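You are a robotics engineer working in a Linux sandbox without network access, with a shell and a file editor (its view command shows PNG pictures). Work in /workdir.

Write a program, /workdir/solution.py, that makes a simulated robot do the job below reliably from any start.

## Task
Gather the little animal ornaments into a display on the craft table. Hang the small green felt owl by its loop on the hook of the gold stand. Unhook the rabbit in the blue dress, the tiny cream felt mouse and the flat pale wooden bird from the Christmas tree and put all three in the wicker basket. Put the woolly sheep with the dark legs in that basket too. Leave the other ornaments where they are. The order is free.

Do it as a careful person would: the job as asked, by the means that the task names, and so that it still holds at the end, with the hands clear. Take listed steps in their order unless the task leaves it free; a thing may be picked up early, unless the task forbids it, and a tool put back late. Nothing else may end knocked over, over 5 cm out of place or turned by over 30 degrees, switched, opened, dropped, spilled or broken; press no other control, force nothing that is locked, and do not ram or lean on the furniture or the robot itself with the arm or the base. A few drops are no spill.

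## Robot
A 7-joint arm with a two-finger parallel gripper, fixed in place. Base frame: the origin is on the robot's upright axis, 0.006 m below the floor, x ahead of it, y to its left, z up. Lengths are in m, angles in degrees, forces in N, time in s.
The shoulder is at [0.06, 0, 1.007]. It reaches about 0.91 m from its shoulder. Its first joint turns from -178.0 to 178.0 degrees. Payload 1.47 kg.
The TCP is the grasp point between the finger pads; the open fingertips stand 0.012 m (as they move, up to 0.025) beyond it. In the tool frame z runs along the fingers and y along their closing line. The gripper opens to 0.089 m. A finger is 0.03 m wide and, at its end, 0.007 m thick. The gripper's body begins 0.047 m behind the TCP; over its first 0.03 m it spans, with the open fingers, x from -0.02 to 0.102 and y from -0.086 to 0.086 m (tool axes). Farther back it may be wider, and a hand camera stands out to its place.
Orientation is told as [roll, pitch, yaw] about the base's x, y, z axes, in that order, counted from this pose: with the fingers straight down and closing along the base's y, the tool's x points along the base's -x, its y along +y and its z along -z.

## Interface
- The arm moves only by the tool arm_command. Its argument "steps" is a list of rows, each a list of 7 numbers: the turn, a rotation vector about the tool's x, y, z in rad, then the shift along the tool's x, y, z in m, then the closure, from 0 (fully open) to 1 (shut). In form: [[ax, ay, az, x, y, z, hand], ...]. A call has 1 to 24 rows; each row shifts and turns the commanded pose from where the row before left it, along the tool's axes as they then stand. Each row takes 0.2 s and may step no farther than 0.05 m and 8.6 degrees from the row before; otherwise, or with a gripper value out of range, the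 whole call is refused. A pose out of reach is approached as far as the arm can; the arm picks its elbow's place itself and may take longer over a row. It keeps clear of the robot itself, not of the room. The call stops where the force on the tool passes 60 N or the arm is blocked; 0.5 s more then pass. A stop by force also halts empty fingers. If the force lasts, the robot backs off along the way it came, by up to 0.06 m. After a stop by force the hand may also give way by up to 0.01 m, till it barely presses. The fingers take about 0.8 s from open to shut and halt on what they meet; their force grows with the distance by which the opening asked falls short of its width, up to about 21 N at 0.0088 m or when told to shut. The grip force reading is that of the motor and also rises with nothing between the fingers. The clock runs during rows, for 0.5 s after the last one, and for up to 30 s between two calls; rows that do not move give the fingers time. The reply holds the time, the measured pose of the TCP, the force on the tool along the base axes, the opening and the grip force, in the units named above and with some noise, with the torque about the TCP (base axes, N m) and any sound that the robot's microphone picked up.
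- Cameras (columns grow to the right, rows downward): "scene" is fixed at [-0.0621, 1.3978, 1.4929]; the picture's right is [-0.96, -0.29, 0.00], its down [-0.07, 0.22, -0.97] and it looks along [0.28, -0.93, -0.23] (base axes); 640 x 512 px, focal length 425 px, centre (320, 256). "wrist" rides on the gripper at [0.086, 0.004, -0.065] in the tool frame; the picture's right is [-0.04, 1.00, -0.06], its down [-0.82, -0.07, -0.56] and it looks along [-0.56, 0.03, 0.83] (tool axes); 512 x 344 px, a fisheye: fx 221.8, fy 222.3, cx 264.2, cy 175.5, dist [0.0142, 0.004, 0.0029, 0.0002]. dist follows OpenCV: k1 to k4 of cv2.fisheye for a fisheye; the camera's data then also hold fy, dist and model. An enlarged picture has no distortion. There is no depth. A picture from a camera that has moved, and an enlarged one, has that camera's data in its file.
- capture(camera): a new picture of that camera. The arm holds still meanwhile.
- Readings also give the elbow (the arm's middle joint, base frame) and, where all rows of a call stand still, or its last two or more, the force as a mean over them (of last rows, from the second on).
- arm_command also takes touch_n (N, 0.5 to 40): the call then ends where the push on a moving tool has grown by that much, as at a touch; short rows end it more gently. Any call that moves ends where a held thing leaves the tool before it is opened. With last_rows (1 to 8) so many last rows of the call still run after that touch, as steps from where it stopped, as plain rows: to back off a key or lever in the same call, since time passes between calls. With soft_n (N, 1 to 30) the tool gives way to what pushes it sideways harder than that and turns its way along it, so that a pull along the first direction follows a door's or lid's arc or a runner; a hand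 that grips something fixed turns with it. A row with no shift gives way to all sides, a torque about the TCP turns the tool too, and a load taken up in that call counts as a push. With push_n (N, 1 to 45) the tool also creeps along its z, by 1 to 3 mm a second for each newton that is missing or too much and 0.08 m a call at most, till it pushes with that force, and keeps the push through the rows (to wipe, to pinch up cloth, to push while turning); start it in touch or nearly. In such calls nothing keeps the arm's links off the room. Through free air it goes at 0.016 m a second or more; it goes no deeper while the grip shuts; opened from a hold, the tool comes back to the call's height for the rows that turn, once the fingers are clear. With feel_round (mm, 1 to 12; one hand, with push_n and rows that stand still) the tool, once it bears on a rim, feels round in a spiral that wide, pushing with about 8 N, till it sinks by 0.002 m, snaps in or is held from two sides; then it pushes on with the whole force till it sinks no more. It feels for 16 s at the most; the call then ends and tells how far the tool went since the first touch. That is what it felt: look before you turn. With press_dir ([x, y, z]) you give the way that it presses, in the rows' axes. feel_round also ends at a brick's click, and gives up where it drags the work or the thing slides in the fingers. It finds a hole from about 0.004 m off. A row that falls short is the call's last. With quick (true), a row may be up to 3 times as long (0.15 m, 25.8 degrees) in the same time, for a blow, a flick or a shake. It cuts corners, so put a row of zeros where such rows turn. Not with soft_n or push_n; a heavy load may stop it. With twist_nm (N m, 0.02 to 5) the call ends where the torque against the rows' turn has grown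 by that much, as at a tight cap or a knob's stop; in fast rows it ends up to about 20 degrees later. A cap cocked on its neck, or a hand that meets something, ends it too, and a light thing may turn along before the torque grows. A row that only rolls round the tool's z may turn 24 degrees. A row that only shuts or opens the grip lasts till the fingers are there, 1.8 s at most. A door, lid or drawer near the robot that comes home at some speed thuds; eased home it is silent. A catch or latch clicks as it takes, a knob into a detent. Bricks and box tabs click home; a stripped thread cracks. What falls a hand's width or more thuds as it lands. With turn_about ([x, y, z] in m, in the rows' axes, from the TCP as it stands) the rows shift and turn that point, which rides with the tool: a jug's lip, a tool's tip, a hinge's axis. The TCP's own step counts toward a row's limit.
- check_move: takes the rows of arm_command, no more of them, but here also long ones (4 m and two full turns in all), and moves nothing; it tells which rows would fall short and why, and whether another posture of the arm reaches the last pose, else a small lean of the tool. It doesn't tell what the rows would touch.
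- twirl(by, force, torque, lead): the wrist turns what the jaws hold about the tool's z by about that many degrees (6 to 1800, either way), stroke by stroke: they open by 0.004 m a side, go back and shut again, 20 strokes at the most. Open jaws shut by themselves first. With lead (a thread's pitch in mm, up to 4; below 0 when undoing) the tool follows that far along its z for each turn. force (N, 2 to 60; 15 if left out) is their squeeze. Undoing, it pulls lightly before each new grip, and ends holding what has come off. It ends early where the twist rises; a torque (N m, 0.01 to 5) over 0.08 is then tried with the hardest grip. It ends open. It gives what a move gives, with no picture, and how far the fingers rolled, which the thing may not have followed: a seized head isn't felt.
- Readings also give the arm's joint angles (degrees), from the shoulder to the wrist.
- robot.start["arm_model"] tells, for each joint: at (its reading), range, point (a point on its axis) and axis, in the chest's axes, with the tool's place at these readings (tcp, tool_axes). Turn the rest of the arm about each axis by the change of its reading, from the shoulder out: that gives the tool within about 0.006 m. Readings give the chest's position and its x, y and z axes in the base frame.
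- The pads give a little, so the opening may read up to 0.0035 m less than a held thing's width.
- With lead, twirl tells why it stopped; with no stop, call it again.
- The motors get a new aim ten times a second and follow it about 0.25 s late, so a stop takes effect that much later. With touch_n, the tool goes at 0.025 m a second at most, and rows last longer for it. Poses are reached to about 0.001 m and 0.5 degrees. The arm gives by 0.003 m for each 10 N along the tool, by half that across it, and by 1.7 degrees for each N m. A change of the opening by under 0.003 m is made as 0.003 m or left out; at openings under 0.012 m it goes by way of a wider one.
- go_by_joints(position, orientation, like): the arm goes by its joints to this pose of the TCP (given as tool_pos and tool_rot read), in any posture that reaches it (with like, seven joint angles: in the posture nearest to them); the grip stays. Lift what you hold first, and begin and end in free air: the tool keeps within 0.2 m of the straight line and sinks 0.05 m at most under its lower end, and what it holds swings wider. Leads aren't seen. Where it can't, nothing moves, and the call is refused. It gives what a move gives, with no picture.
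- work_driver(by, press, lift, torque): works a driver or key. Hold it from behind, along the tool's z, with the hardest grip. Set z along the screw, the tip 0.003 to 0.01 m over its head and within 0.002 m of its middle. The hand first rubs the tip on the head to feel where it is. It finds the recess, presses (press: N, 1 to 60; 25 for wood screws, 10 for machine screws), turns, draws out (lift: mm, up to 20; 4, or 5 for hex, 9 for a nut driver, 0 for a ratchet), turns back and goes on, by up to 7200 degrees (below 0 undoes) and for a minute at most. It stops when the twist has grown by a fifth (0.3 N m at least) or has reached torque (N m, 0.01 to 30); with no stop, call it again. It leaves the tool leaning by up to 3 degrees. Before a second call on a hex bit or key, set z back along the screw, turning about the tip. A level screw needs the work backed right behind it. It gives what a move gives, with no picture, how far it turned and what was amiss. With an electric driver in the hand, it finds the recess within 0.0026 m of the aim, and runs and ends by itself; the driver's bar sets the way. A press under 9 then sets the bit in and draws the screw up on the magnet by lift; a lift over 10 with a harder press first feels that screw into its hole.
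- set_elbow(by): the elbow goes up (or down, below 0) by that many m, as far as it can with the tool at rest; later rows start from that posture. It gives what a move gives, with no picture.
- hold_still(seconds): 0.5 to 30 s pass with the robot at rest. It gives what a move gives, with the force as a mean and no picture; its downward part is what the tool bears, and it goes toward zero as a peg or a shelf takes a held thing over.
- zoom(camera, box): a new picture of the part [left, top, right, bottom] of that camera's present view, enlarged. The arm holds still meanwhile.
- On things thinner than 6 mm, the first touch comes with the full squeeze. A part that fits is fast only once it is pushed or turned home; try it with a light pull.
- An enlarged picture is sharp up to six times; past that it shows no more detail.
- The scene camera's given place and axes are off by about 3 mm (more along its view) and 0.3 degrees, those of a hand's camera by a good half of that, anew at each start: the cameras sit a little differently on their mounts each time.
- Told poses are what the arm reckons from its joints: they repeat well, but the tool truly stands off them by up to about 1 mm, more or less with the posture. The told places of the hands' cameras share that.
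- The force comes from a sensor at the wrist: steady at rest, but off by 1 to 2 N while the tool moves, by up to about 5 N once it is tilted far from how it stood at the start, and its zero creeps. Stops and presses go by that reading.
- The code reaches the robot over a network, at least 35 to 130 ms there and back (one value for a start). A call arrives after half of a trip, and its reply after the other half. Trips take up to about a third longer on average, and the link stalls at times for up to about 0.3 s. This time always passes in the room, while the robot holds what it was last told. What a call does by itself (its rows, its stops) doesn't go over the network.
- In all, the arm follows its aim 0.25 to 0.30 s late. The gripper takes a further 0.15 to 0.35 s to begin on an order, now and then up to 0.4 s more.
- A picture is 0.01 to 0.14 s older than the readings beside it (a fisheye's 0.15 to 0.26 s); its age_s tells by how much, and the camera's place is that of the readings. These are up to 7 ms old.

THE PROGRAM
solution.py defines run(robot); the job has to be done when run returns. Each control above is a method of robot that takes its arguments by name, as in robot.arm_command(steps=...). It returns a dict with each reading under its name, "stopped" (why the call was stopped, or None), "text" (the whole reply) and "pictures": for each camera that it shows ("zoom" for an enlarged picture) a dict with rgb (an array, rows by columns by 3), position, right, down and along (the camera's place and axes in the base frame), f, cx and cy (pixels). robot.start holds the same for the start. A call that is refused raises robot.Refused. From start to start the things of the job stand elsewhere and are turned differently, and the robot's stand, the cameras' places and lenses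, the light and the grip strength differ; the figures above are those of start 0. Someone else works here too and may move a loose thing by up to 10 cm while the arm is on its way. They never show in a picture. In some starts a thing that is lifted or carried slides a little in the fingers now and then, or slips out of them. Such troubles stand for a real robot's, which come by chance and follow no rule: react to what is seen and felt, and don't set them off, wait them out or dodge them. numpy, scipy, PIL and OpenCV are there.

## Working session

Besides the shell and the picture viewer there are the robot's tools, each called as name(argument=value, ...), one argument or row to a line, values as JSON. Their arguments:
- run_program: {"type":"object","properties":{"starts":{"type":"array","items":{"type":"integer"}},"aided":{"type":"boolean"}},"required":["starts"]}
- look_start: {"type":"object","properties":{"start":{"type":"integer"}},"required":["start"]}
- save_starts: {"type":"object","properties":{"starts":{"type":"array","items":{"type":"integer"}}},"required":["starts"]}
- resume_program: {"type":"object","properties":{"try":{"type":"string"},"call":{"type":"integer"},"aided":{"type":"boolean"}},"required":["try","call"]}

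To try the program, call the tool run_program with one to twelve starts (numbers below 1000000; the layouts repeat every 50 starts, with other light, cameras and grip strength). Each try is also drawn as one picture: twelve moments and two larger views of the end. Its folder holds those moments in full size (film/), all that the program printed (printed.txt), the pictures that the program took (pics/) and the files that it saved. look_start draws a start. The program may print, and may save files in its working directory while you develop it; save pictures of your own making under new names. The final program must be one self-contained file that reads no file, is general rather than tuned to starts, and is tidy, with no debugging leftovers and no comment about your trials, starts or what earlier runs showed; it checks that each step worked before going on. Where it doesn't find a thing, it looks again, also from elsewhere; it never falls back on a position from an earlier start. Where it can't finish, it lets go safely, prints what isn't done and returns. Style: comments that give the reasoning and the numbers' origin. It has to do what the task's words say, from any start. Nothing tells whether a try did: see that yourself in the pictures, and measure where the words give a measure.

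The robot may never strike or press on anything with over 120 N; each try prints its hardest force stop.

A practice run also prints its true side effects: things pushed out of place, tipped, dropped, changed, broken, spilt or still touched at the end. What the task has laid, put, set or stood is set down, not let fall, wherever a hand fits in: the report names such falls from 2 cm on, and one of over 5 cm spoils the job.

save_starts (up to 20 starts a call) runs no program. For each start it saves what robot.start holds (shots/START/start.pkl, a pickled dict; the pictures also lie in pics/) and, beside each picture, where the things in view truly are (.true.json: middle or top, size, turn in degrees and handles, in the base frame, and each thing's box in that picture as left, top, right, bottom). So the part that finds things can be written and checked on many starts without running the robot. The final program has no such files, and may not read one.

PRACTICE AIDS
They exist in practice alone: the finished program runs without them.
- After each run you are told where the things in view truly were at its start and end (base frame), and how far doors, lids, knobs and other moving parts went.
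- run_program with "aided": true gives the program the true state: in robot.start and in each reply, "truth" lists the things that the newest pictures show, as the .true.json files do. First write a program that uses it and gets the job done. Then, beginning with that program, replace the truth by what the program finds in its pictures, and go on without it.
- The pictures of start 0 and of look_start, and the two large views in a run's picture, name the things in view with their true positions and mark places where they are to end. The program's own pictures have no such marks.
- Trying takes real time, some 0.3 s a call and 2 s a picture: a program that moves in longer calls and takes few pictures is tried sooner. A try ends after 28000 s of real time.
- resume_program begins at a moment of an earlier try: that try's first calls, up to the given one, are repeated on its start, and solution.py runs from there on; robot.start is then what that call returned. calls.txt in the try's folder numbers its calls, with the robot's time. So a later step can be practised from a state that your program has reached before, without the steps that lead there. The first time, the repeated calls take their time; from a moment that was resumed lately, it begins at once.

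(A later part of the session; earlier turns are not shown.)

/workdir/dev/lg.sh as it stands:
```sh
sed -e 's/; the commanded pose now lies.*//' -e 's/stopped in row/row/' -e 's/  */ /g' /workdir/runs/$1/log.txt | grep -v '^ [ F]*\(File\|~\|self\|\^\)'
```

run_program(
  starts=[64,1,2,4,5,6,7,8,9,11],
  aided=true,
)

```text
start 64: the program ran to its end; ended at 101 s after 67 calls; force stops 0; side effects: none; picture: runs/017_start64/film.png
truly, at the start (base frame, m): felt owl ornament middle [0.569, 0.015, 0.766], turned 0.0 degrees; display stand hook top [0.803, 0.018, 1.055], turned 163.0 degrees; wooden bird ornament middle [0.267, -0.451, 1.384], turned -93.0 degrees; wicker basket middle [0.535, 0.295, 0.799], turned 103.0 degrees; felt rabbit ornament middle [0.261, -0.536, 1.582], turned -93.0 degrees; felt mouse ornament middle [0.304, -0.466, 1.51], turned -92.0 degrees; felt sheep ornament middle [0.444, -0.007, 0.765], turned 4.0 degrees
truly, at the end (base frame, m): felt owl ornament middle [0.735, 0.104, 0.766], turned -92.0 degrees; display stand hook top [0.809, 0.017, 1.055], turned 160.0 degrees; wooden bird ornament middle [0.267, -0.451, 1.384], turned -93.0 degrees; wicker basket middle [0.535, 0.295, 0.799], turned 103.0 degrees; felt rabbit ornament middle [0.261, -0.536, 1.582], turned -93.0 degrees; felt mouse ornament middle [0.304, -0.466, 1.51], turned -92.0 degrees; felt sheep ornament middle [0.444, -0.007, 0.765], turned 4.0 degrees
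truly, parts that move: green fold-out ornament cover turns from 0 (shut) to 355 (open) degrees: -0 at the start, -0 to -0 on the way, -0 at the end

start 1: the program ran to its end; ended at 99 s after 67 calls; force stops 0; side effects: none; picture: runs/017_start1/film.png
truly, at the start (base frame, m): felt owl ornament middle [0.468, 0.384, 0.77], turned 44.0 degrees; display stand hook top [0.575, 0.567, 1.058], turned -122.0 degrees; wooden bird ornament middle [0.587, -0.159, 1.387], turned -47.0 degrees; wicker basket middle [0.232, 0.564, 0.805], turned -59.0 degrees; felt rabbit ornament middle [0.643, -0.223, 1.586], turned -47.0 degrees; felt mouse ornament middle [0.623, -0.143, 1.514], turned -47.0 degrees; felt sheep ornament middle [0.4, 0.281, 0.769], turned 45.0 degrees; large lace bow middle [0.492, -0.258, 1.123], turned -47.0 degrees; large ribbon bow middle [0.512, -0.338, 1.235], turned -47.0 degrees; pink paper honeycomb drop middle [0.55, -0.332, 1.06], turned -47.0 degrees; teal paper honeycomb ball middle [0.758, 0.054, 1.299], turned -47.0 degrees
truly, at the end (base frame, m): felt owl ornament middle [0.569, 0.572, 1.019], turned -179.0 degrees; display stand hook top [0.575, 0.567, 1.058], turned -122.0 degrees; wooden bird ornament middle [0.587, -0.159, 1.387], turned -47.0 degrees; wicker basket middle [0.232, 0.564, 0.805], turned -59.0 degrees; felt rabbit ornament middle [0.643, -0.223, 1.586], turned -47.0 degrees; felt mouse ornament middle [0.623, -0.143, 1.514], turned -47.0 degrees; felt sheep ornament middle [0.4, 0.281, 0.769], turned 45.0 degrees; teal paper honeycomb ball middle [0.758, 0.054, 1.299], turned -47.0 degrees; bauble middle [0.776, 0.216, 1.04], turned -47.0 degrees
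truly, parts that move: green fold-out ornament cover turns from 0 (shut) to 355 (open) degrees: -0 at the start, -0 to -0 on the way, -0 at the end

start 2: the program ran to its end; ended at 42 s after 28 calls; force stops 0; side effects: owl on the floor; picture: runs/017_start2/film.png
truly, at the start (base frame, m): felt owl ornament middle [0.391, 0.319, 0.782], turned 46.0 degrees; display stand hook top [0.502, 0.495, 1.071], turned -152.0 degrees; wooden bird ornament middle [0.532, -0.219, 1.399], turned -45.0 degrees; wicker basket middle [0.162, 0.462, 0.817], turned -10.0 degrees; felt rabbit ornament middle [0.591, -0.28, 1.598], turned -45.0 degrees; felt mouse ornament middle [0.568, -0.202, 1.526], turned -45.0 degrees; felt sheep ornament middle [0.328, 0.213, 0.781], turned 48.0 degrees; large lace bow middle [0.442, -0.322, 1.135], turned -45.0 degrees; teal paper honeycomb ball middle [0.695, 0.002, 1.311], turned -45.0 degrees; large ribbon bow middle [0.465, -0.401, 1.247], turned -45.0 degrees; pink paper honeycomb drop middle [0.503, -0.393, 1.072], turned -45.0 degrees
truly, at the end (base frame, m): felt owl ornament middle [-0.261, 0.367, 0.325], turned 165.0 degrees; display stand hook top [0.502, 0.495, 1.071], turned -152.0 degrees; wicker basket middle [0.162, 0.462, 0.817], turned -10.0 degrees; felt rabbit ornament middle [0.591, -0.28, 1.598], turned -45.0 degrees; felt mouse ornament middle [0.568, -0.202, 1.526], turned -45.0 degrees; felt sheep ornament middle [0.328, 0.213, 0.781], turned 48.0 degrees; bauble middle [0.705, 0.164, 1.052], turned -45.0 degrees; teal paper honeycomb ball middle [0.695, 0.002, 1.311], turned -45.0 degrees
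truly, parts that move: green fold-out ornament cover turns from 0 (shut) to 355 (open) degrees: -0 at the start, -0 to -0 on the way, -0 at the end
 * (end - start))), axes, 0.04, None)
    ~~~~~~~~~~~^^^^^^^^^^^^^^^^^^^^^^^^^^^^^^^^^^^^^^^^^^^^^^^^^^^^^^^^^^^^^^^^^
  File "solution.py", line 605, in follow
    raise Trouble(stopped)
<run_path>.Trouble: stopped in row 10: the held thing left the tool; the commanded pose is now the measured one

start 4: the program ran to its end; ended at 96 s after 67 calls; force stops 0; side effects: none; picture: runs/017_start4/film.png
truly, at the start (base frame, m): felt owl ornament middle [0.536, 0.016, 0.783], turned 1.0 degrees; display stand hook top [0.754, 0.037, 1.072], turned -177.0 degrees; wooden bird ornament middle [0.259, -0.466, 1.401], turned -89.0 degrees; wicker basket middle [0.524, 0.333, 0.817], turned 80.0 degrees; felt rabbit ornament middle [0.258, -0.551, 1.6], turned -89.0 degrees; felt mouse ornament middle [0.296, -0.479, 1.528], turned -89.0 degrees; felt sheep ornament middle [0.415, -0.014, 0.782], turned 3.0 degrees
truly, at the end (base frame, m): felt owl ornament middle [0.755, 0.038, 1.033], turned 127.0 degrees; display stand hook top [0.754, 0.038, 1.072], turned -178.0 degrees; wooden bird ornament middle [0.259, -0.466, 1.401], turned -89.0 degrees; wicker basket middle [0.524, 0.333, 0.817], turned 80.0 degrees; felt rabbit ornament middle [0.258, -0.551, 1.6], turned -89.0 degrees; felt mouse ornament middle [0.296, -0.479, 1.528], turned -89.0 degrees; felt sheep ornament middle [0.415, -0.014, 0.782], turned 3.0 degrees
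truly, parts that move: right table drawer slides from 0 (shut) to 320 (open) mm: 0 at the start, 0 to 0 on the way, 0 at the end; green fold-out ornament cover turns from 0 (shut) to 355 (open) degrees: -0 at the start, -0 to -0 on the way, -0 at the end

start 5: the program ran to its end; ended at 102 s after 67 calls; force stops 0; side effects: none; picture: runs/017_start5/film.png
truly, at the start (base frame, m): felt owl ornament middle [0.531, -0.006, 0.78], turned -1.0 degrees; display stand hook top [0.76, 0.032, 1.069], turned 161.0 degrees; wicker basket middle [0.487, 0.367, 0.813], turned -86.0 degrees; felt rabbit ornament middle [0.227, -0.562, 1.596], turned -92.0 degrees; felt sheep ornament middle [0.406, -0.031, 0.779], turned 1.0 degrees
truly, at the end (base frame, m): felt owl ornament middle [0.764, 0.04, 1.029], turned 90.0 degrees; display stand hook top [0.761, 0.032, 1.069], turned 160.0 degrees; wicker basket middle [0.487, 0.367, 0.813], turned -86.0 degrees; felt rabbit ornament middle [0.227, -0.562, 1.596], turned -92.0 degrees; felt sheep ornament middle [0.406, -0.031, 0.779], turned 1.0 degrees
truly, parts that move: green fold-out ornament cover turns from 0 (shut) to 355 (open) degrees: -0 at the start, -0 to -0 on the way, -0 at the end

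start 6: the program ran to its end; ended at 91 s after 67 calls; force stops 0; side effects: none; picture: runs/017_start6/film.png
truly, at the start (base frame, m): felt owl ornament middle [0.43, 0.418, 0.781], turned 50.0 degrees; display stand hook top [0.551, 0.572, 1.07], turned -129.0 degrees; wicker basket middle [0.22, 0.553, 0.817], turned -56.0 degrees; felt rabbit ornament middle [0.642, -0.176, 1.598], turned -44.0 degrees; felt mouse ornament middle [0.617, -0.097, 1.525], turned -44.0 degrees; felt sheep ornament middle [0.362, 0.308, 0.78], turned 53.0 degrees; large lace bow middle [0.494, -0.22, 1.134], turned -44.0 degrees; large ribbon bow middle [0.518, -0.298, 1.247], turned -44.0 degrees; pink paper honeycomb drop middle [0.556, -0.29, 1.072], turned -44.0 degrees; teal paper honeycomb ball middle [0.741, 0.108, 1.311], turned -44.0 degrees; knitted skate ornament middle [0.583, -0.345, 1.333], turned -44.0 degrees
truly, at the end (base frame, m): felt owl ornament middle [0.543, 0.577, 1.031], turned 176.0 degrees; display stand hook top [0.551, 0.572, 1.07], turned -129.0 degrees; wicker basket middle [0.22, 0.553, 0.817], turned -56.0 degrees; felt rabbit ornament middle [0.642, -0.176, 1.598], turned -44.0 degrees; felt mouse ornament middle [0.617, -0.097, 1.525], turned -44.0 degrees; felt sheep ornament middle [0.362, 0.308, 0.78], turned 53.0 degrees; teal paper honeycomb ball middle [0.741, 0.108, 1.311], turned -44.0 degrees; bauble middle [0.748, 0.271, 1.051], turned -44.0 degrees
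truly, parts that move: green fold-out ornament cover turns from 0 (shut) to 355 (open) degrees: -0 at the start, -0 to -0 on the way, -0 at the end

start 7: the program ran to its end; ended at 93 s after 67 calls; force stops 0; side effects: none; picture: runs/017_start7/film.png
truly, at the start (base frame, m): felt owl ornament middle [0.385, 0.32, 0.778], turned 48.0 degrees; display stand hook top [0.494, 0.484, 1.067], turned -126.0 degrees; wooden bird ornament middle [0.522, -0.218, 1.395], turned -45.0 degrees; wicker basket middle [0.197, 0.449, 0.813], turned -47.0 degrees; felt rabbit ornament middle [0.58, -0.28, 1.594], turned -45.0 degrees; felt mouse ornament middle [0.557, -0.201, 1.522], turned -45.0 degrees; felt sheep ornament middle [0.32, 0.216, 0.777], turned 47.0 degrees; large lace bow middle [0.431, -0.32, 1.131], turned -45.0 degrees; teal paper honeycomb ball middle [0.686, 0.001, 1.307], turned -45.0 degrees; large ribbon bow middle [0.453, -0.399, 1.243], turned -45.0 degrees; pink paper honeycomb drop middle [0.491, -0.392, 1.068], turned -45.0 degrees
truly, at the end (base frame, m): felt owl ornament middle [0.488, 0.489, 1.028], turned 178.0 degrees; display stand hook top [0.494, 0.484, 1.067], turned -126.0 degrees; wicker basket middle [0.197, 0.449, 0.813], turned -47.0 degrees; felt rabbit ornament middle [0.58, -0.28, 1.594], turned -45.0 degrees; felt mouse ornament middle [0.557, -0.201, 1.522], turned -45.0 degrees; felt sheep ornament middle [0.32, 0.216, 0.777], turned 47.0 degrees; bauble middle [0.698, 0.163, 1.048], turned -45.0 degrees; teal paper honeycomb ball middle [0.686, 0.001, 1.307], turned -45.0 degrees
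truly, parts that move: green fold-out ornament cover turns from 0 (shut) to 355 (open) degrees: -0 at the start, -0 to -0 on the way, -0 at the end

start 8: the program ran to its end; ended at 97 s after 67 calls; force stops 0; side effects: none; picture: runs/017_start8/film.png
truly, at the start (base frame, m): felt owl ornament middle [0.612, 0.079, 0.768], turned 5.0 degrees; display stand hook top [0.816, 0.112, 1.057], turned -165.0 degrees; wicker basket middle [0.503, 0.284, 0.804], turned -98.0 degrees; felt rabbit ornament middle [0.351, -0.495, 1.585], turned -88.0 degrees; felt mouse ornament middle [0.387, -0.422, 1.513], turned -88.0 degrees; felt sheep ornament middle [0.494, 0.046, 0.768], turned 6.0 degrees; large lace bow middle [0.214, -0.424, 1.122], turned -88.0 degrees; teal paper honeycomb ball middle [0.619, -0.359, 1.298], turned -88.0 degrees
truly, at the end (base frame, m): felt owl ornament middle [0.813, 0.122, 1.018], turned 141.0 degrees; display stand hook top [0.816, 0.112, 1.057], turned -165.0 degrees; wicker basket middle [0.503, 0.284, 0.804], turned -98.0 degrees; felt rabbit ornament middle [0.351, -0.495, 1.585], turned -88.0 degrees; felt mouse ornament middle [0.387, -0.422, 1.513], turned -88.0 degrees; felt sheep ornament middle [0.494, 0.046, 0.768], turned 6.0 degrees
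truly, parts that move: green fold-out ornament cover turns from 0 (shut) to 355 (open) degrees: -0 at the start, -0 to -0 on the way, -0 at the end

start 9: the program ran to its end; ended at 94 s after 67 calls; force stops 0; side effects: none; picture: runs/017_start9/film.png
truly, at the start (base frame, m): felt owl ornament middle [0.409, 0.372, 0.772], turned 40.0 degrees; display stand hook top [0.538, 0.527, 1.061], turned -145.0 degrees; wooden bird ornament middle [0.483, -0.178, 1.39], turned -52.0 degrees; wicker basket middle [0.187, 0.542, 0.808], turned 32.0 degrees; felt rabbit ornament middle [0.534, -0.246, 1.588], turned -52.0 degrees; felt mouse ornament middle [0.521, -0.165, 1.516], turned -52.0 degrees; felt sheep ornament middle [0.333, 0.277, 0.771], turned 42.0 degrees; large lace bow middle [0.381, -0.269, 1.125], turned -52.0 degrees; teal paper honeycomb ball middle [0.672, 0.021, 1.301], turned -52.0 degrees; large ribbon bow middle [0.395, -0.35, 1.238], turned -52.0 degrees; pink paper honeycomb drop middle [0.433, -0.347, 1.062], turned -52.0 degrees; knitted skate ornament middle [0.453, -0.406, 1.324], turned -52.0 degrees
truly, at the end (base frame, m): felt owl ornament middle [0.531, 0.534, 1.022], turned 155.0 degrees; display stand hook top [0.537, 0.526, 1.061], turned -145.0 degrees; wicker basket middle [0.187, 0.542, 0.808], turned 32.0 degrees; felt rabbit ornament middle [0.534, -0.246, 1.588], turned -52.0 degrees; felt mouse ornament middle [0.521, -0.165, 1.516], turned -52.0 degrees; felt sheep ornament middle [0.333, 0.277, 0.771], turned 42.0 degrees; teal paper honeycomb ball middle [0.672, 0.021, 1.301], turned -52.0 degrees; bauble middle [0.702, 0.181, 1.042], turned -52.0 degrees
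truly, parts that move: green fold-out ornament cover turns from 0 (shut) to 355 (open) degrees: -0 at the start, -0 to -0 on the way, -0 at the end

start 11: the program ran to its end; ended at 93 s after 67 calls; force stops 0; side effects: none; picture: runs/017_start11/film.png
truly, at the start (base frame, m): felt owl ornament middle [0.392, 0.351, 0.78], turned 41.0 degrees; display stand hook top [0.502, 0.515, 1.069], turned -131.0 degrees; wooden bird ornament middle [0.487, -0.198, 1.397], turned -50.0 degrees; wicker basket middle [0.15, 0.535, 0.816], turned -47.0 degrees; felt rabbit ornament middle [0.54, -0.264, 1.596], turned -50.0 degrees; felt mouse ornament middle [0.524, -0.183, 1.524], turned -50.0 degrees; felt sheep ornament middle [0.32, 0.25, 0.779], turned 43.0 degrees; large lace bow middle [0.389, -0.292, 1.133], turned -50.0 degrees; teal paper honeycomb ball middle [0.668, 0.008, 1.309], turned -50.0 degrees; large ribbon bow middle [0.405, -0.373, 1.245], turned -50.0 degrees; pink paper honeycomb drop middle [0.443, -0.368, 1.07], turned -50.0 degrees
truly, at the end (base frame, m): felt owl ornament middle [0.493, 0.521, 1.03], turned 176.0 degrees; display stand hook top [0.502, 0.515, 1.069], turned -131.0 degrees; wicker basket middle [0.15, 0.535, 0.816], turned -47.0 degrees; felt rabbit ornament middle [0.54, -0.264, 1.596], turned -50.0 degrees; felt mouse ornament middle [0.524, -0.183, 1.524], turned -50.0 degrees; felt sheep ornament middle [0.32, 0.25, 0.779], turned 43.0 degrees; bauble middle [0.692, 0.169, 1.05], turned -50.0 degrees; teal paper honeycomb ball middle [0.668, 0.008, 1.309], turned -50.0 degrees
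truly, parts that move: green fold-out ornament cover turns from 0 (shut) to 355 (open) degrees: -0 at the start, -0 to -0 on the way, -0 at the end
```

```bash
cd /workdir; for s in 64 1 2 4 5 6 7 8 9 11; do echo == $s; sh dev/lg.sh 017_start$s | grep -E 'PRINT|Held|Trouble|TOUCH|reach' | cut -c1-170; done
```

```text
== 64
23 pick_up:836 t34 [0.571 0.032 0.775] [ 30 28 -28 118 20 39 84] [ 0.2 -0.8 0.9] 0.0552 row 24: TOUCH
PRINT scene [ 0.003 0.008 -0.03 ] 0.6216115951538086
 FIT HeldLoop knot=[0.031 0.002 0.033] seen=[0.457 0.855] change=[ 1.961 1.067 10.636] turned=[-0.171 37.613 -0.876]
 FIT HeldLoop knot=[0.014 0.002 0.022] seen=[0.232 0.872] change=[-13.502 -0.035 -0.282] turned=[ 0.205 -35.626 -1.121]
 FIT HeldLoop knot=[0.027 0.002 0.006] seen=[0.539 0.727] change=[11.388 0.479 -9.27 ] turned=[ -1.895 -23.636 1.377]
51 hang_owl:952 t71 [0.786 0.032 1.021] [-10 52 38 93 31 -69 -44] [ 0.7 -0.3 -0.8] 0.0173 row 2: TOUCH
 FIT HeldLoop knot=[0.027 0. 0.003] seen=[0.483 0.754] change=[ 0.343 -1.536 -3.253] turned=[ 0.783 -0.872 -0.422]
PRINT owl [ 0.056 0.099 -0.289] 18.0 84
PRINT owl [ 0.056 0.099 -0.289] 18.0 84
== 1
23 pick_up:836 t36 [0.456 0.4 0.778] [ 58 33 -14 106 11 43 89] [-0.6 -0.4 1. ] 0.0548 row 23: TOUCH
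PRINT scene [ 0.004 -0.001 0.003] 0.8446800708770752
 FIT HeldLoop knot=[ 0.025 -0.001 0.012] seen=[0.94 0.535] change=[-0.908 -0.432 -1.763] turned=[ 5.364 5.127 -1.762]
 FIT HeldLoop knot=[ 0.025 -0.001 0.012] seen=[0.929 0.657] change=[-0.332 -0.39 0.19 ] turned=[-0.215 -0.439 0.545]
 FIT HeldLoop knot=[ 0.025 -0.002 0.012] seen=[0.896 0.588] change=[ 0.5 -0.351 0.368] turned=[0.834 0.515 1.094]
 FIT HeldLoop knot=[ 0.025 -0.002 0.014] seen=[0.847 0.572] change=[-0.65 0.48 -0.063] turned=[-0.201 4.748 1. ]
PRINT owl [ 0.008 -0.001 -0.039] 33.0 1
PRINT owl [ 0.008 -0.001 -0.039] 33.0 1
== 2
23 pick_up:836 t34 [0.377 0.334 0.79 ] [ 47 15 -1 130 0 34 91] [-0.6 -1. 1.5] 0.0548 row 23: TOUCH
 raise Trouble(stopped)
<run_path>.Trouble: row 10: the held thing left the tool; the commanded pose is now the measured one
== 4
23 pick_up:836 t32 [0.533 0.036 0.792] [ 19 18 -15 127 7 36 88] [-0.8 0. 1.9] 0.0547 row 21: TOUCH
PRINT scene [ 0.003 -0.002 0.007] 0.9955058693885803
 FIT HeldLoop knot=[ 0.021 -0.001 0.012] seen=[0.574 0.467] change=[-5.531 -2.332 -0.156] turned=[ 4.386 1.184 -2.014]
 FIT HeldLoop knot=[ 0.023 -0.007 0.008] seen=[0.696 0.73 ] change=[ 2.951 -5.028 -3.962] turned=[ 2.827 -0.193 1.4 ]
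 FIT HeldLoop knot=[ 0.024 -0.007 0.009] seen=[0.685 0.547] change=[0.224 0.045 0.338] turned=[ 0.704 1.091 -0.124]
51 hang_owl:952 t66 [0.746 0.038 1.018] [-16 38 25 117 3 -61 -16] [-0.3 0. 0.2] 0.0156 row 3: TOUCH
 FIT HeldLoop knot=[ 0.021 -0.002 0.012] seen=[0.643 0.593] change=[-2.339 4.65 3.168] turned=[-3.648 -1.397 0.537]
PRINT owl [-0. -0.001 -0.039] 35.0 3
PRINT owl [-0. -0.001 -0.039] 35.0 3
== 5
23 pick_up:836 t32 [0.533 0.013 0.788] [ 17 18 -16 128 8 35 89] [ 0.5 -0.5 1.1] 0.0547 row 23: TOUCH
PRINT scene [-0.001 0.001 -0.001] 0.9012854099273682
 FIT HeldLoop knot=[ 0.03 -0. 0.012] seen=[0.877 0.708] change=[ 2.76 0.188 -1.55 ] turned=[-2.383 5.194 1.266]
 FIT HeldLoop knot=[0.029 0. 0.012] seen=[0.91 0.769] change=[-0.804 0.622 -0.373] turned=[1.292 0.092 0.026]
 FIT HeldLoop knot=[0.029 0. 0.012] seen=[0.914 0.794] change=[ 0.092 -0.335 -0.036] turned=[-0.515 0.08 0.173]
51 hang_owl:952 t70 [0.749 0.045 1.01 ] [ -2 44 28 102 42 -68 -40] [0. 0.4 0.3] 0.0171 row 3: TOUCH
 FIT HeldLoop knot=[0.029 0. 0.012] seen=[0.884 0.797] change=[0.082 0.395 0.085] turned=[ 0.353 -0.028 0.058]
PRINT owl [ 0.009 -0. -0.04 ] 20.0 2
PRINT owl [ 0.009 -0. -0.04 ] 20.0 2
== 6
23 pick_up:836 t33 [0.415 0.429 0.789] [ 51 30 0 107 0 43 96] [0.1 0. 0.9] 0.0549 row 22: TOUCH
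PRINT scene [ 0.002 -0.005 0.011] 0.6606550216674805
 FIT HeldLoop knot=[ 0.02 -0.004 0.015] seen=[0.898 0.693] change=[-5.211 -3.794 0.712] turned=[ 2.653 6.211 -0.285]
 FIT HeldLoop knot=[ 0.021 -0.006 0.014] seen=[0.939 0.612] change=[ 1.004 -1.771 -0.058] turned=[ 1.951 -0.992 -0.204]
 FIT HeldLoop knot=[ 0.019 -0.001 0.016] seen=[0.911 0.56 ] change=[-2.378 4.095 0.776] turned=[-2.035 2.15 -1.081]
 FIT HeldLoop knot=[ 0.018 -0.002 0.016] seen=[0.896 0.546] change=[-0.205 -0.347 0.213] turned=[-0.355 -1.076 0.306]
PRINT owl [ 0.009 0.001 -0.039] 35.0 1
PRINT owl [ 0.009 0.001 -0.039] 35.0 1
== 7
23 pick_up:836 t34 [0.372 0.335 0.786] [ 37 16 10 131 -6 34 98] [-0.7 -0.7 1.6] 0.0547 row 24: TOUCH
PRINT scene [-0.001 -0. 0. ] 0.8771000504493713
 FIT HeldLoop knot=[ 0.022 -0.001 0.017] seen=[0.903 0.665] change=[-4.083 -1.007 3.788] turned=[5.805 3.171 0.152]
 FIT HeldLoop knot=[ 0.023 -0.001 0.017] seen=[0.905 0.622] change=[ 0.51 -0.563 0.602] turned=[ 1.011 -0.281 0.044]
 FIT HeldLoop knot=[ 0.022 -0.001 0.018] seen=[0.826 0.587] change=[-0.255 0.623 0.135] turned=[0.028 1.539 0.115]
 FIT HeldLoop knot=[ 0.023 -0.001 0.017] seen=[0.749 0.68 ] change=[ 0.539 -0.331 0.201] turned=[-0.689 -2.214 0.675]
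PRINT owl [ 0.008 -0.001 -0.039] 34.0 2
PRINT owl [ 0.008 -0.001 -0.039] 34.0 2
== 8
23 pick_up:836 t34 [0.61 0.097 0.777] [ 34 34 -26 107 21 43 85] [-0.7 -0.1 0.8] 0.0552 row 23: TOUCH
PRINT scene [ 0.001 -0.001 0.001] 0.7944356203079224
 FIT HeldLoop knot=[ 0.023 -0.001 0.015] seen=[0.923 0.571] change=[-2.542 0.1 -0.078] turned=[ 4.969 9.094 -1.196]
 FIT HeldLoop knot=[ 0.023 -0.001 0.014] seen=[0.876 0.572] change=[0.08 0.493 0.68 ] turned=[-4.309 -4.375 -0.45 ]
 FIT HeldLoop knot=[0.023 0. 0.014] seen=[0.893 0.653] change=[-0.466 0.542 -0.32 ] turned=[ 0.354 0.226 -0.032]
 FIT HeldLoop knot=[0.023 0. 0.014] seen=[0.917 0.709] change=[-0.082 0.307 0.27 ] turned=[-0.152 0.122 -0.329]
PRINT owl [ 0.01 0. -0.039] 36.0 0
PRINT owl [ 0.01 0. -0.039] 36.0 0
== 9
23 pick_up:836 t33 [0.398 0.391 0.78 ] [ 46 25 3 117 -2 38 105] [-0.2 -0.7 1.2] 0.0549 row 22: TOUCH
PRINT scene [-0.012 0.006 -0.024] 0.9055406451225281
 FIT HeldLoop knot=[ 0.02 -0.001 0.017] seen=[0.462 0.734] change=[-6.911 -1.926 4.254] turned=[ 2.207 0.691 -1.083]
 FIT HeldLoop knot=[ 0.028 -0.001 0.009] seen=[0.378 0.636] change=[ 7.971 -0.072 -5.413] turned=[-0.398 -7.975 -0.497]
 FIT HeldLoop knot=[ 0.025 -0.001 0.012] seen=[0.42 0.831] change=[-4.35 -0.043 6.129] turned=[ 0.487 -10.465 -0.182]
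51 hang_owl:952 t65 [0.528 0.533 1.005] [ 62 57 -8 95 26 -77 -4] [ 0.1 0. -0.1] 0.0164 row 3: TOUCH
 FIT HeldLoop knot=[ 0.025 -0.001 0.02 ] seen=[0.377 0.801] change=[0.721 0.225 5.595] turned=[ 0.627 7.203 -0.585]
PRINT owl [ 0.01 0. -0.039] 30.0 1
PRINT owl [ 0.01 0. -0.039] 30.0 1
== 11
23 pick_up:836 t34 [0.381 0.367 0.788] [ 42 20 6 124 -4 36 105] [ 0.1 -0.4 1.1] 0.0549 row 23: TOUCH
PRINT scene [-0.003 -0.001 -0. ] 0.8424344062805176
 FIT HeldLoop knot=[0.027 0.001 0.018] seen=[0.903 0.591] change=[ 0.517 -0.558 6.02 ] turned=[ 2.928 -0.573 -1.923]
 FIT HeldLoop knot=[0.027 0.001 0.018] seen=[0.905 0.578] change=[0.069 0.468 0.102] turned=[ 2.888 -0.328 1.49 ]
 FIT HeldLoop knot=[0.027 0.001 0.018] seen=[0.918 0.683] change=[ 0.194 -0.158 -0.103] turned=[-3.441 0.412 -0.61 ]
 FIT HeldLoop knot=[0.026 0.001 0.017] seen=[0.881 0.825] change=[-0.521 -0.027 -0.213] turned=[ 0.359 -2.256 -0.009]
PRINT owl [ 0.011 0.001 -0.039] 37.0 2
PRINT owl [ 0.011 0.001 -0.039] 37.0 2
```

```bash
cd /workdir && ls && wc -l src/*.py dev/*.py && cat build.sh && cat src/a_geometry.py
```

```text
build.sh
dev
dump.py
pics
runs
shots
solution.py
src
start0
  149 src/a_geometry.py
  156 src/b_tree.py
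  179 src/c_table.py
   53 src/d_owl.py
  115 src/e_arm.py
  325 src/f_job.py
   15 dev/data.py
    6 dev/ed.py
   34 dev/ex1.py
   79 dev/ex2.py
   29 dev/ex3.py
   61 dev/ex4.py
   34 dev/kin.py
  110 dev/lib.py
   14 dev/mont.py
   19 dev/rect.py
   11 dev/t_close.py
   24 dev/t_hook.py
   13 dev/t_hook2.py
   19 dev/t_tab0.py
   12 dev/t_tab1.py
   20 dev/t_tab2.py
   13 dev/t_tab3.py
    8 dev/t_tab4.py
   15 dev/t_tree.py
   51 dev/tail.py
   26 dev/tri1.py
   16 dev/tri2.py
    4 dev/x1.py
 1610 total
cd /workdir; cat src/*.py > solution.py; [ "$1" = final ] || cat dev/tail.py $2 >> solution.py; python3 -c "import solution"; wc -l solution.py
import cv2
import numpy as np
from scipy import ndimage
from scipy.spatial.transform import Rotation

# ----------------------------------------------------------------------------
# Geometry
# ----------------------------------------------------------------------------

X, Y, UP = np.eye(3)
MM = 0.001


def unit(v):
    v = np.asarray(v, float)
    return v / np.linalg.norm(v, axis=-1, keepdims=True)


def level(v):
    """The horizontal part of a vector."""
    return np.asarray(v, float) * [1, 1, 0]


def heading(degrees):
    a = np.radians(degrees)
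    return np.stack([np.cos(a), np.sin(a), np.zeros_like(a)], -1)


def bearing(v):
    return float(np.degrees(np.arctan2(v[1], v[0])))


def wrap(degrees, period=360):
    return (degrees + period / 2) % period - period / 2


def turn(axis, degrees):
    """Rotation matrix about an axis; a stack of them for an array of angles."""
    return Rotation.from_rotvec(np.multiply.outer(np.radians(degrees), axis)).as_matrix()


def angle_between(R0, R1):
    return float(np.degrees(Rotation.from_matrix(R0.T @ R1).magnitude()))


def distance(a, b):
    return float(np.linalg.norm(np.subtract(a, b)))


def along_polyline(corners, spacing):
    """Evenly spread points on a polyline, and its direction at each."""
    points, directions = [], []
    for a, b in zip(corners[:-1], corners[1:]):
        n = max(1, round(distance(a, b) / spacing))
        points += [a + (b - a) * (i + 0.5) / n for i in range(n)]
        directions += [unit(b - a)] * n
    return np.array(points), np.array(directions)


def placed(points, positions, rotations):
    """Model points (m, 3) under each of n poses: (n, m, 3)."""
    return positions[:, None] + points @ np.swapaxes(rotations, -1, -2)


def grid(*axes):
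    """All combinations of the given values, one a row."""
    return np.stack(np.meshgrid(*axes, indexing="ij"), -1).reshape(-1, len(axes))


def climb(score, guess, spread, rounds=10, samples=300):
    """Maximise score (rows of parameters -> values) near a guess by a shrinking random search."""
    random = np.random.default_rng(0)
    elite = np.atleast_2d(np.asarray(guess, float))
    for shrink in np.geomspace(1, 0.05, rounds):
        parents = elite[random.integers(len(elite), size=samples)]
        tried = np.vstack([elite, parents + random.normal(size=parents.shape) * spread * shrink])
        values = score(tried)
        elite = tried[np.argsort(-values)[:8]]
    return elite[0], float(values.max())


def best_apart(points, values, spacing, count):
    """Indices of the highest values whose points keep a spacing from each other."""
    values, chosen = np.array(values, float), []
    while len(chosen) < count and np.isfinite(values).any():
        chosen.append(int(np.argmax(values)))
        values[np.linalg.norm(points - points[chosen[-1]], axis=1) < spacing] = -np.inf
    return chosen


# ----------------------------------------------------------------------------
# Pictures
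# ----------------------------------------------------------------------------


def blur(image, sigma):
    return cv2.GaussianBlur(np.asarray(image, np.float32), (0, 0), sigma)


def ramp(value, low, high):
    """0 at low, 1 at high, straight between and flat beyond."""
    return np.clip((value - low) / (high - low), 0, 1)


class View:
    """A picture with its camera's data."""

    def __init__(self, picture):
        self.rgb = np.asarray(picture["rgb"], np.float32)
        self.eye = np.array(picture["position"], float)
        self.axes = np.column_stack([picture["right"], picture["down"], picture["along"]])
        self.focal = np.array([picture["f"], picture.get("fy", picture["f"])])
        self.centre = np.array([picture["cx"], picture["cy"]])
        self.fisheye = picture["dist"] if picture.get("model") == "fisheye" else None
        self.size = np.array(self.rgb.shape[1::-1])

    def project(self, points):
        d = (points - self.eye) @ self.axes
        if self.fisheye is None:
            scale = 1 / np.maximum(d[..., 2], 1e-6)
        else:
            off_axis = np.maximum(np.hypot(d[..., 0], d[..., 1]), 1e-9)
            angle = np.arctan2(off_axis, d[..., 2])
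            scale = angle * np.polyval([*self.fisheye[::-1], 1], angle**2) / off_axis
        return self.centre + self.focal * d[..., :2] * scale[..., None]

    def pixels(self, length, point):
        """About how many pixels a length spans at a point."""
        if self.fisheye is None:
            return length * self.focal[0] / max((point - self.eye) @ self.axes[:, 2], 0.01)
        return length * self.focal[0] / distance(point, self.eye)

    def sample(self, image, points, outside=0.0):
        """The values that an image of this view has where the points show."""
        # Pixel middles lie at half steps; OpenCV takes maps of limited width, hence the folding.
        uv = (self.project(points) - 0.5).reshape(-1, 2).astype(np.float32)
        folded = np.pad(uv, ((0, -len(uv) % 1024), (0, 0))).reshape(-1, 1024, 2)
        values = cv2.remap(np.asarray(image, np.float32), folded, None, cv2.INTER_LINEAR,
                           borderValue=(outside,) * 4)
        return values.reshape(-1, *image.shape[2:])[:len(uv)].reshape(points.shape[:-1] + image.shape[2:])

    def tones(self, sigma=0.7):
        """Brightness, redness (R over G) and yellowness (G over B) as logarithms.

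        Exposure and colour cast then only add constants, which drop out against a reference
        in the same picture.
        """
        r, g, b = np.moveaxis(np.log(blur(self.rgb, sigma) + 8), -1, 0)
        return np.dstack([(r + g + b) / 3, r - g, g - b])
```

```bash
cd /workdir && cat src/b_tree.py
```

```text
# ----------------------------------------------------------------------------
# Seeing the ornaments on the tree
# ----------------------------------------------------------------------------
# Shapes are the things' own dimensions, measured on pictures rectified to scale. An ornament's
# frame has its origin at the knot, where the loop meets the body: z runs up through the loop,
# y across it and x through its opening.

# All ornaments have the same stiff loop, 28 mm wide and 35 mm tall, of 1.8 mm cord.
LOOP = MM * np.array([(0, 0, 0), (0, 14, 12), (0, 12.5, 23), (0, 2, 34), (0, -2, 34),
                      (0, -12.5, 23), (0, -14, 12), (0, 0, 0)])
LOOP_MIDDLE = 17 * MM * UP
CORD = 1.8 * MM

# The round animals as (height, radius) in mm, from head to hem.
PROFILES = {
    "rabbit": [(-27, 7.5), (-34, 11), (-41, 9.5), (-50, 13), (-70, 17.5), (-88, 20.5),
               (-100, 19), (-108, 14)],
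    "mouse": [(-3, 5.5), (-8, 5.2), (-13.5, 4), (-18, 5.5), (-28, 7.2), (-33, 5)],
}
# The bird is a plate; its outline as (across, height) in mm, from the knot by tail and beak.
BIRD_OUTLINE = MM * np.array([(0, 0), (-16, -9), (-29, -30), (14, -29), (32, -14), (15, -12), (0, 0)])


class TreeView(View):
    """A picture of the tree, with maps of what stands out from the needles."""

    def __init__(self, picture):
        super().__init__(picture)
        # Needles fill most of the picture. Ornaments and cord are brighter and redder than they
        # are, and stay so when overexposure has bleached their own colours.
        rgb = blur(self.rgb, 0.7)
        red, green = rgb[..., 0], rgb[..., 1]
        needles = red < np.percentile(red, 70)
        pale = red + 1.5 * np.minimum(red - green * red[needles].mean() / green[needles].mean(), 20)
        pale = np.where(red > 235, np.maximum(pale, red), pale)
        dull, bright = np.percentile(pale, [40, 99])
        self.pale = (pale - dull) / (bright - dull)
        self.solid = ramp(cv2.morphologyEx(self.pale, cv2.MORPH_OPEN, np.ones((3, 3))), 0.35, 0.7)


def foliage_bearing(view):
    """The mean bearing of the needles around eye level: nothing else is so dark, coarse and green."""
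    brightness, redness, _ = np.moveaxis(view.tones(), -1, 0)
    coarseness = blur(np.abs(brightness - blur(brightness, 2)), 4)
    rays = grid(bearing(view.axes[:, 2]) + np.arange(-50, 51), np.linspace(-0.35, 0.1, 20))
    points = view.eye + heading(rays[:, 0]) + rays[:, 1:] * UP
    brightness, redness, coarseness = (view.sample(blur(m, 2), points) for m in (brightness, redness, coarseness))
    # The brightest things in view, walls or window, tell what white looks like.
    white = brightness > np.percentile(brightness, 90)
    needles = ((brightness < brightness[white].mean() - 0.4) & (redness < np.median(redness[white]) + 0.02)
               & (coarseness > 0.025))
    return float(np.median(rays[needles, 0])) if needles.mean() > 0.05 else None


def line_contrast(view, image, points, directions, thickness):
    """How much an image is higher on a thin line than on the higher of its two sides."""
    aside = 1.1 * thickness * unit(np.cross(points - view.eye, directions) + 1e-9)
    beside = np.maximum(view.sample(image, points + aside), view.sample(image, points - aside))
    return view.sample(image, points) - beside


def hanging_loop_score(views, knots, yaws):
    """Evidence for a loop over each knot. Needles hide its top, so only the lower part counts."""
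    points, directions = along_polyline(LOOP, 3 * MM)
    lower = (points[:, 2] > 2 * MM) & (points[:, 2] < 23 * MM)
    R = turn(UP, yaws)
    points, directions = placed(points[lower], knots, R), placed(directions[lower], 0 * knots, R)
    return np.mean([ramp(line_contrast(v, v.pale, points, directions, CORD), 0, 0.35).mean(1)
                    for v in views], 0)


def outline_samples(kind):
    """Points (across, height) just inside and just outside an ornament's outline."""
    if kind == "bird":
        edge, directions = along_polyline(BIRD_OUTLINE, 7 * MM)
        middle = edge.mean(0)
        inside = np.vstack([middle + 0.8 * (edge - middle), middle + 0.4 * (edge[::3] - middle)])
        return inside, edge + 5 * MM * directions[:, ::-1] * [1, -1]
    heights, radii = MM * np.array(PROFILES[kind][::-1]).T
    h = np.linspace(heights[0], heights[-1], 10)
    r = np.interp(h, heights, radii)
    margin = 2 * MM + 0.15 * radii.max()
    inside = np.vstack([np.column_stack([k * r, h]) for k in (-0.75, 0, 0.75)])
    outside = np.vstack([np.column_stack([k * (r + margin), h]) for k in (-1, 1)])
    # Nothing hangs under the feet, which reach a fifth of the body's length below the hem.
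    under = [(k * radii[0], 1.25 * heights[0]) for k in (-1, -0.3, 0.3, 1)]
    return inside, np.vstack([outside, under])


def body_score(views, kind, knots, yaws=None):
    """Pale inside the outline in every view and dark around it: 1 at best.

    The round animals show every view the same outline; the bird's plate faces along its yaw.
    """
    inside, outside = outline_samples(kind)
    filled, around = [], []
    for view in views:
        across = heading(yaws + 90) if kind == "bird" else unit(np.cross(knots - view.eye, UP))
        for samples, values in ((inside, filled), (outside, around)):
            points = knots[:, None] + samples[:, :1] * across[:, None] + samples[:, 1:] * UP
            values.append(view.sample(view.solid, points))
    # The two worst views count: a thin plate may be missed by the one that sees it edge on.
    return np.sort(filled, 0)[:2].mean((0, 2)) - np.mean(around, (0, 2))


class Hanging:
    """An ornament on its twig, fitted near a guess at its knot."""

    def __init__(self, views, kind, knot, reach):
        self.kind = kind
        yaws = np.arange(0.0, 360, 15)

        def body(rows):
            return body_score(views, kind, rows[:, :3], rows[:, 3])

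        def loop(rows):
            return hanging_loop_score(views, rows[:, :3], rows[:, 4])

        # The body's broad peak leads to the loop's sharp one.
        rough, _ = climb(body, [[*knot, yaw] for yaw in yaws], [reach] * 3 + [10], rounds=6)
        steps = MM * np.arange(-6, 6.1, 1.5)
        rows = np.append(rough, 0) + grid(steps, steps, steps[1:-1], [0], yaws[:12])
        rows = rows[np.argsort(-loop(rows))[:300]]
        rows = rows[np.argsort(-loop(rows) - body(rows))[:8]]
        best, _ = climb(lambda r: body(r) + loop(r), rows, [1.5 * MM] * 3 + [8, 8], rounds=6)
        self.knot, self.plate_yaw, self.loop_yaw = best[:3], best[3], best[4]
        self.body, self.loop = float(body(best[None])[0]), float(loop(best[None])[0])


def pale_places(views, middle):
    """Points within 0.25 m of a place that look pale from every view."""
    steps = np.arange(-0.25, 0.25, 4 * MM, dtype=np.float32)
    places = grid(steps, steps, steps) + middle.astype(np.float32)
    for view in views:
        # A wall or a window is pale too, but has no needles near it. The map is widened so
        # that nothing thin falls between the points.
        pale = cv2.dilate(view.solid * (blur(view.solid, 20) < 0.9), np.ones((3, 5)))
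        if len(places):
            places = places[view.sample(pale, places) > 0.5]
    return places


def hanging_candidates(views, places, kind):
    """The likeliest ornaments of a kind among the pale places, best first."""
    if not len(places):
        return []
    knots = places - outline_samples(kind)[0][:, 1].mean() * UP
    scores = np.full(len(knots), -np.inf)
    for part in np.array_split(np.arange(len(knots)), len(knots) // 5000 + 1):
        for yaw in np.arange(0.0, 360, 15) if kind == "bird" else [0.0]:
            tried = body_score(views, kind, knots[part], np.full(len(part), yaw))
            scores[part] = np.maximum(scores[part], tried)
    fits = [Hanging(views, kind, knots[i], 4 * MM) for i in best_apart(knots, scores, 0.025, 6)]
    return sorted(fits, key=lambda fit: -fit.body - 0.3 * fit.loop)
```

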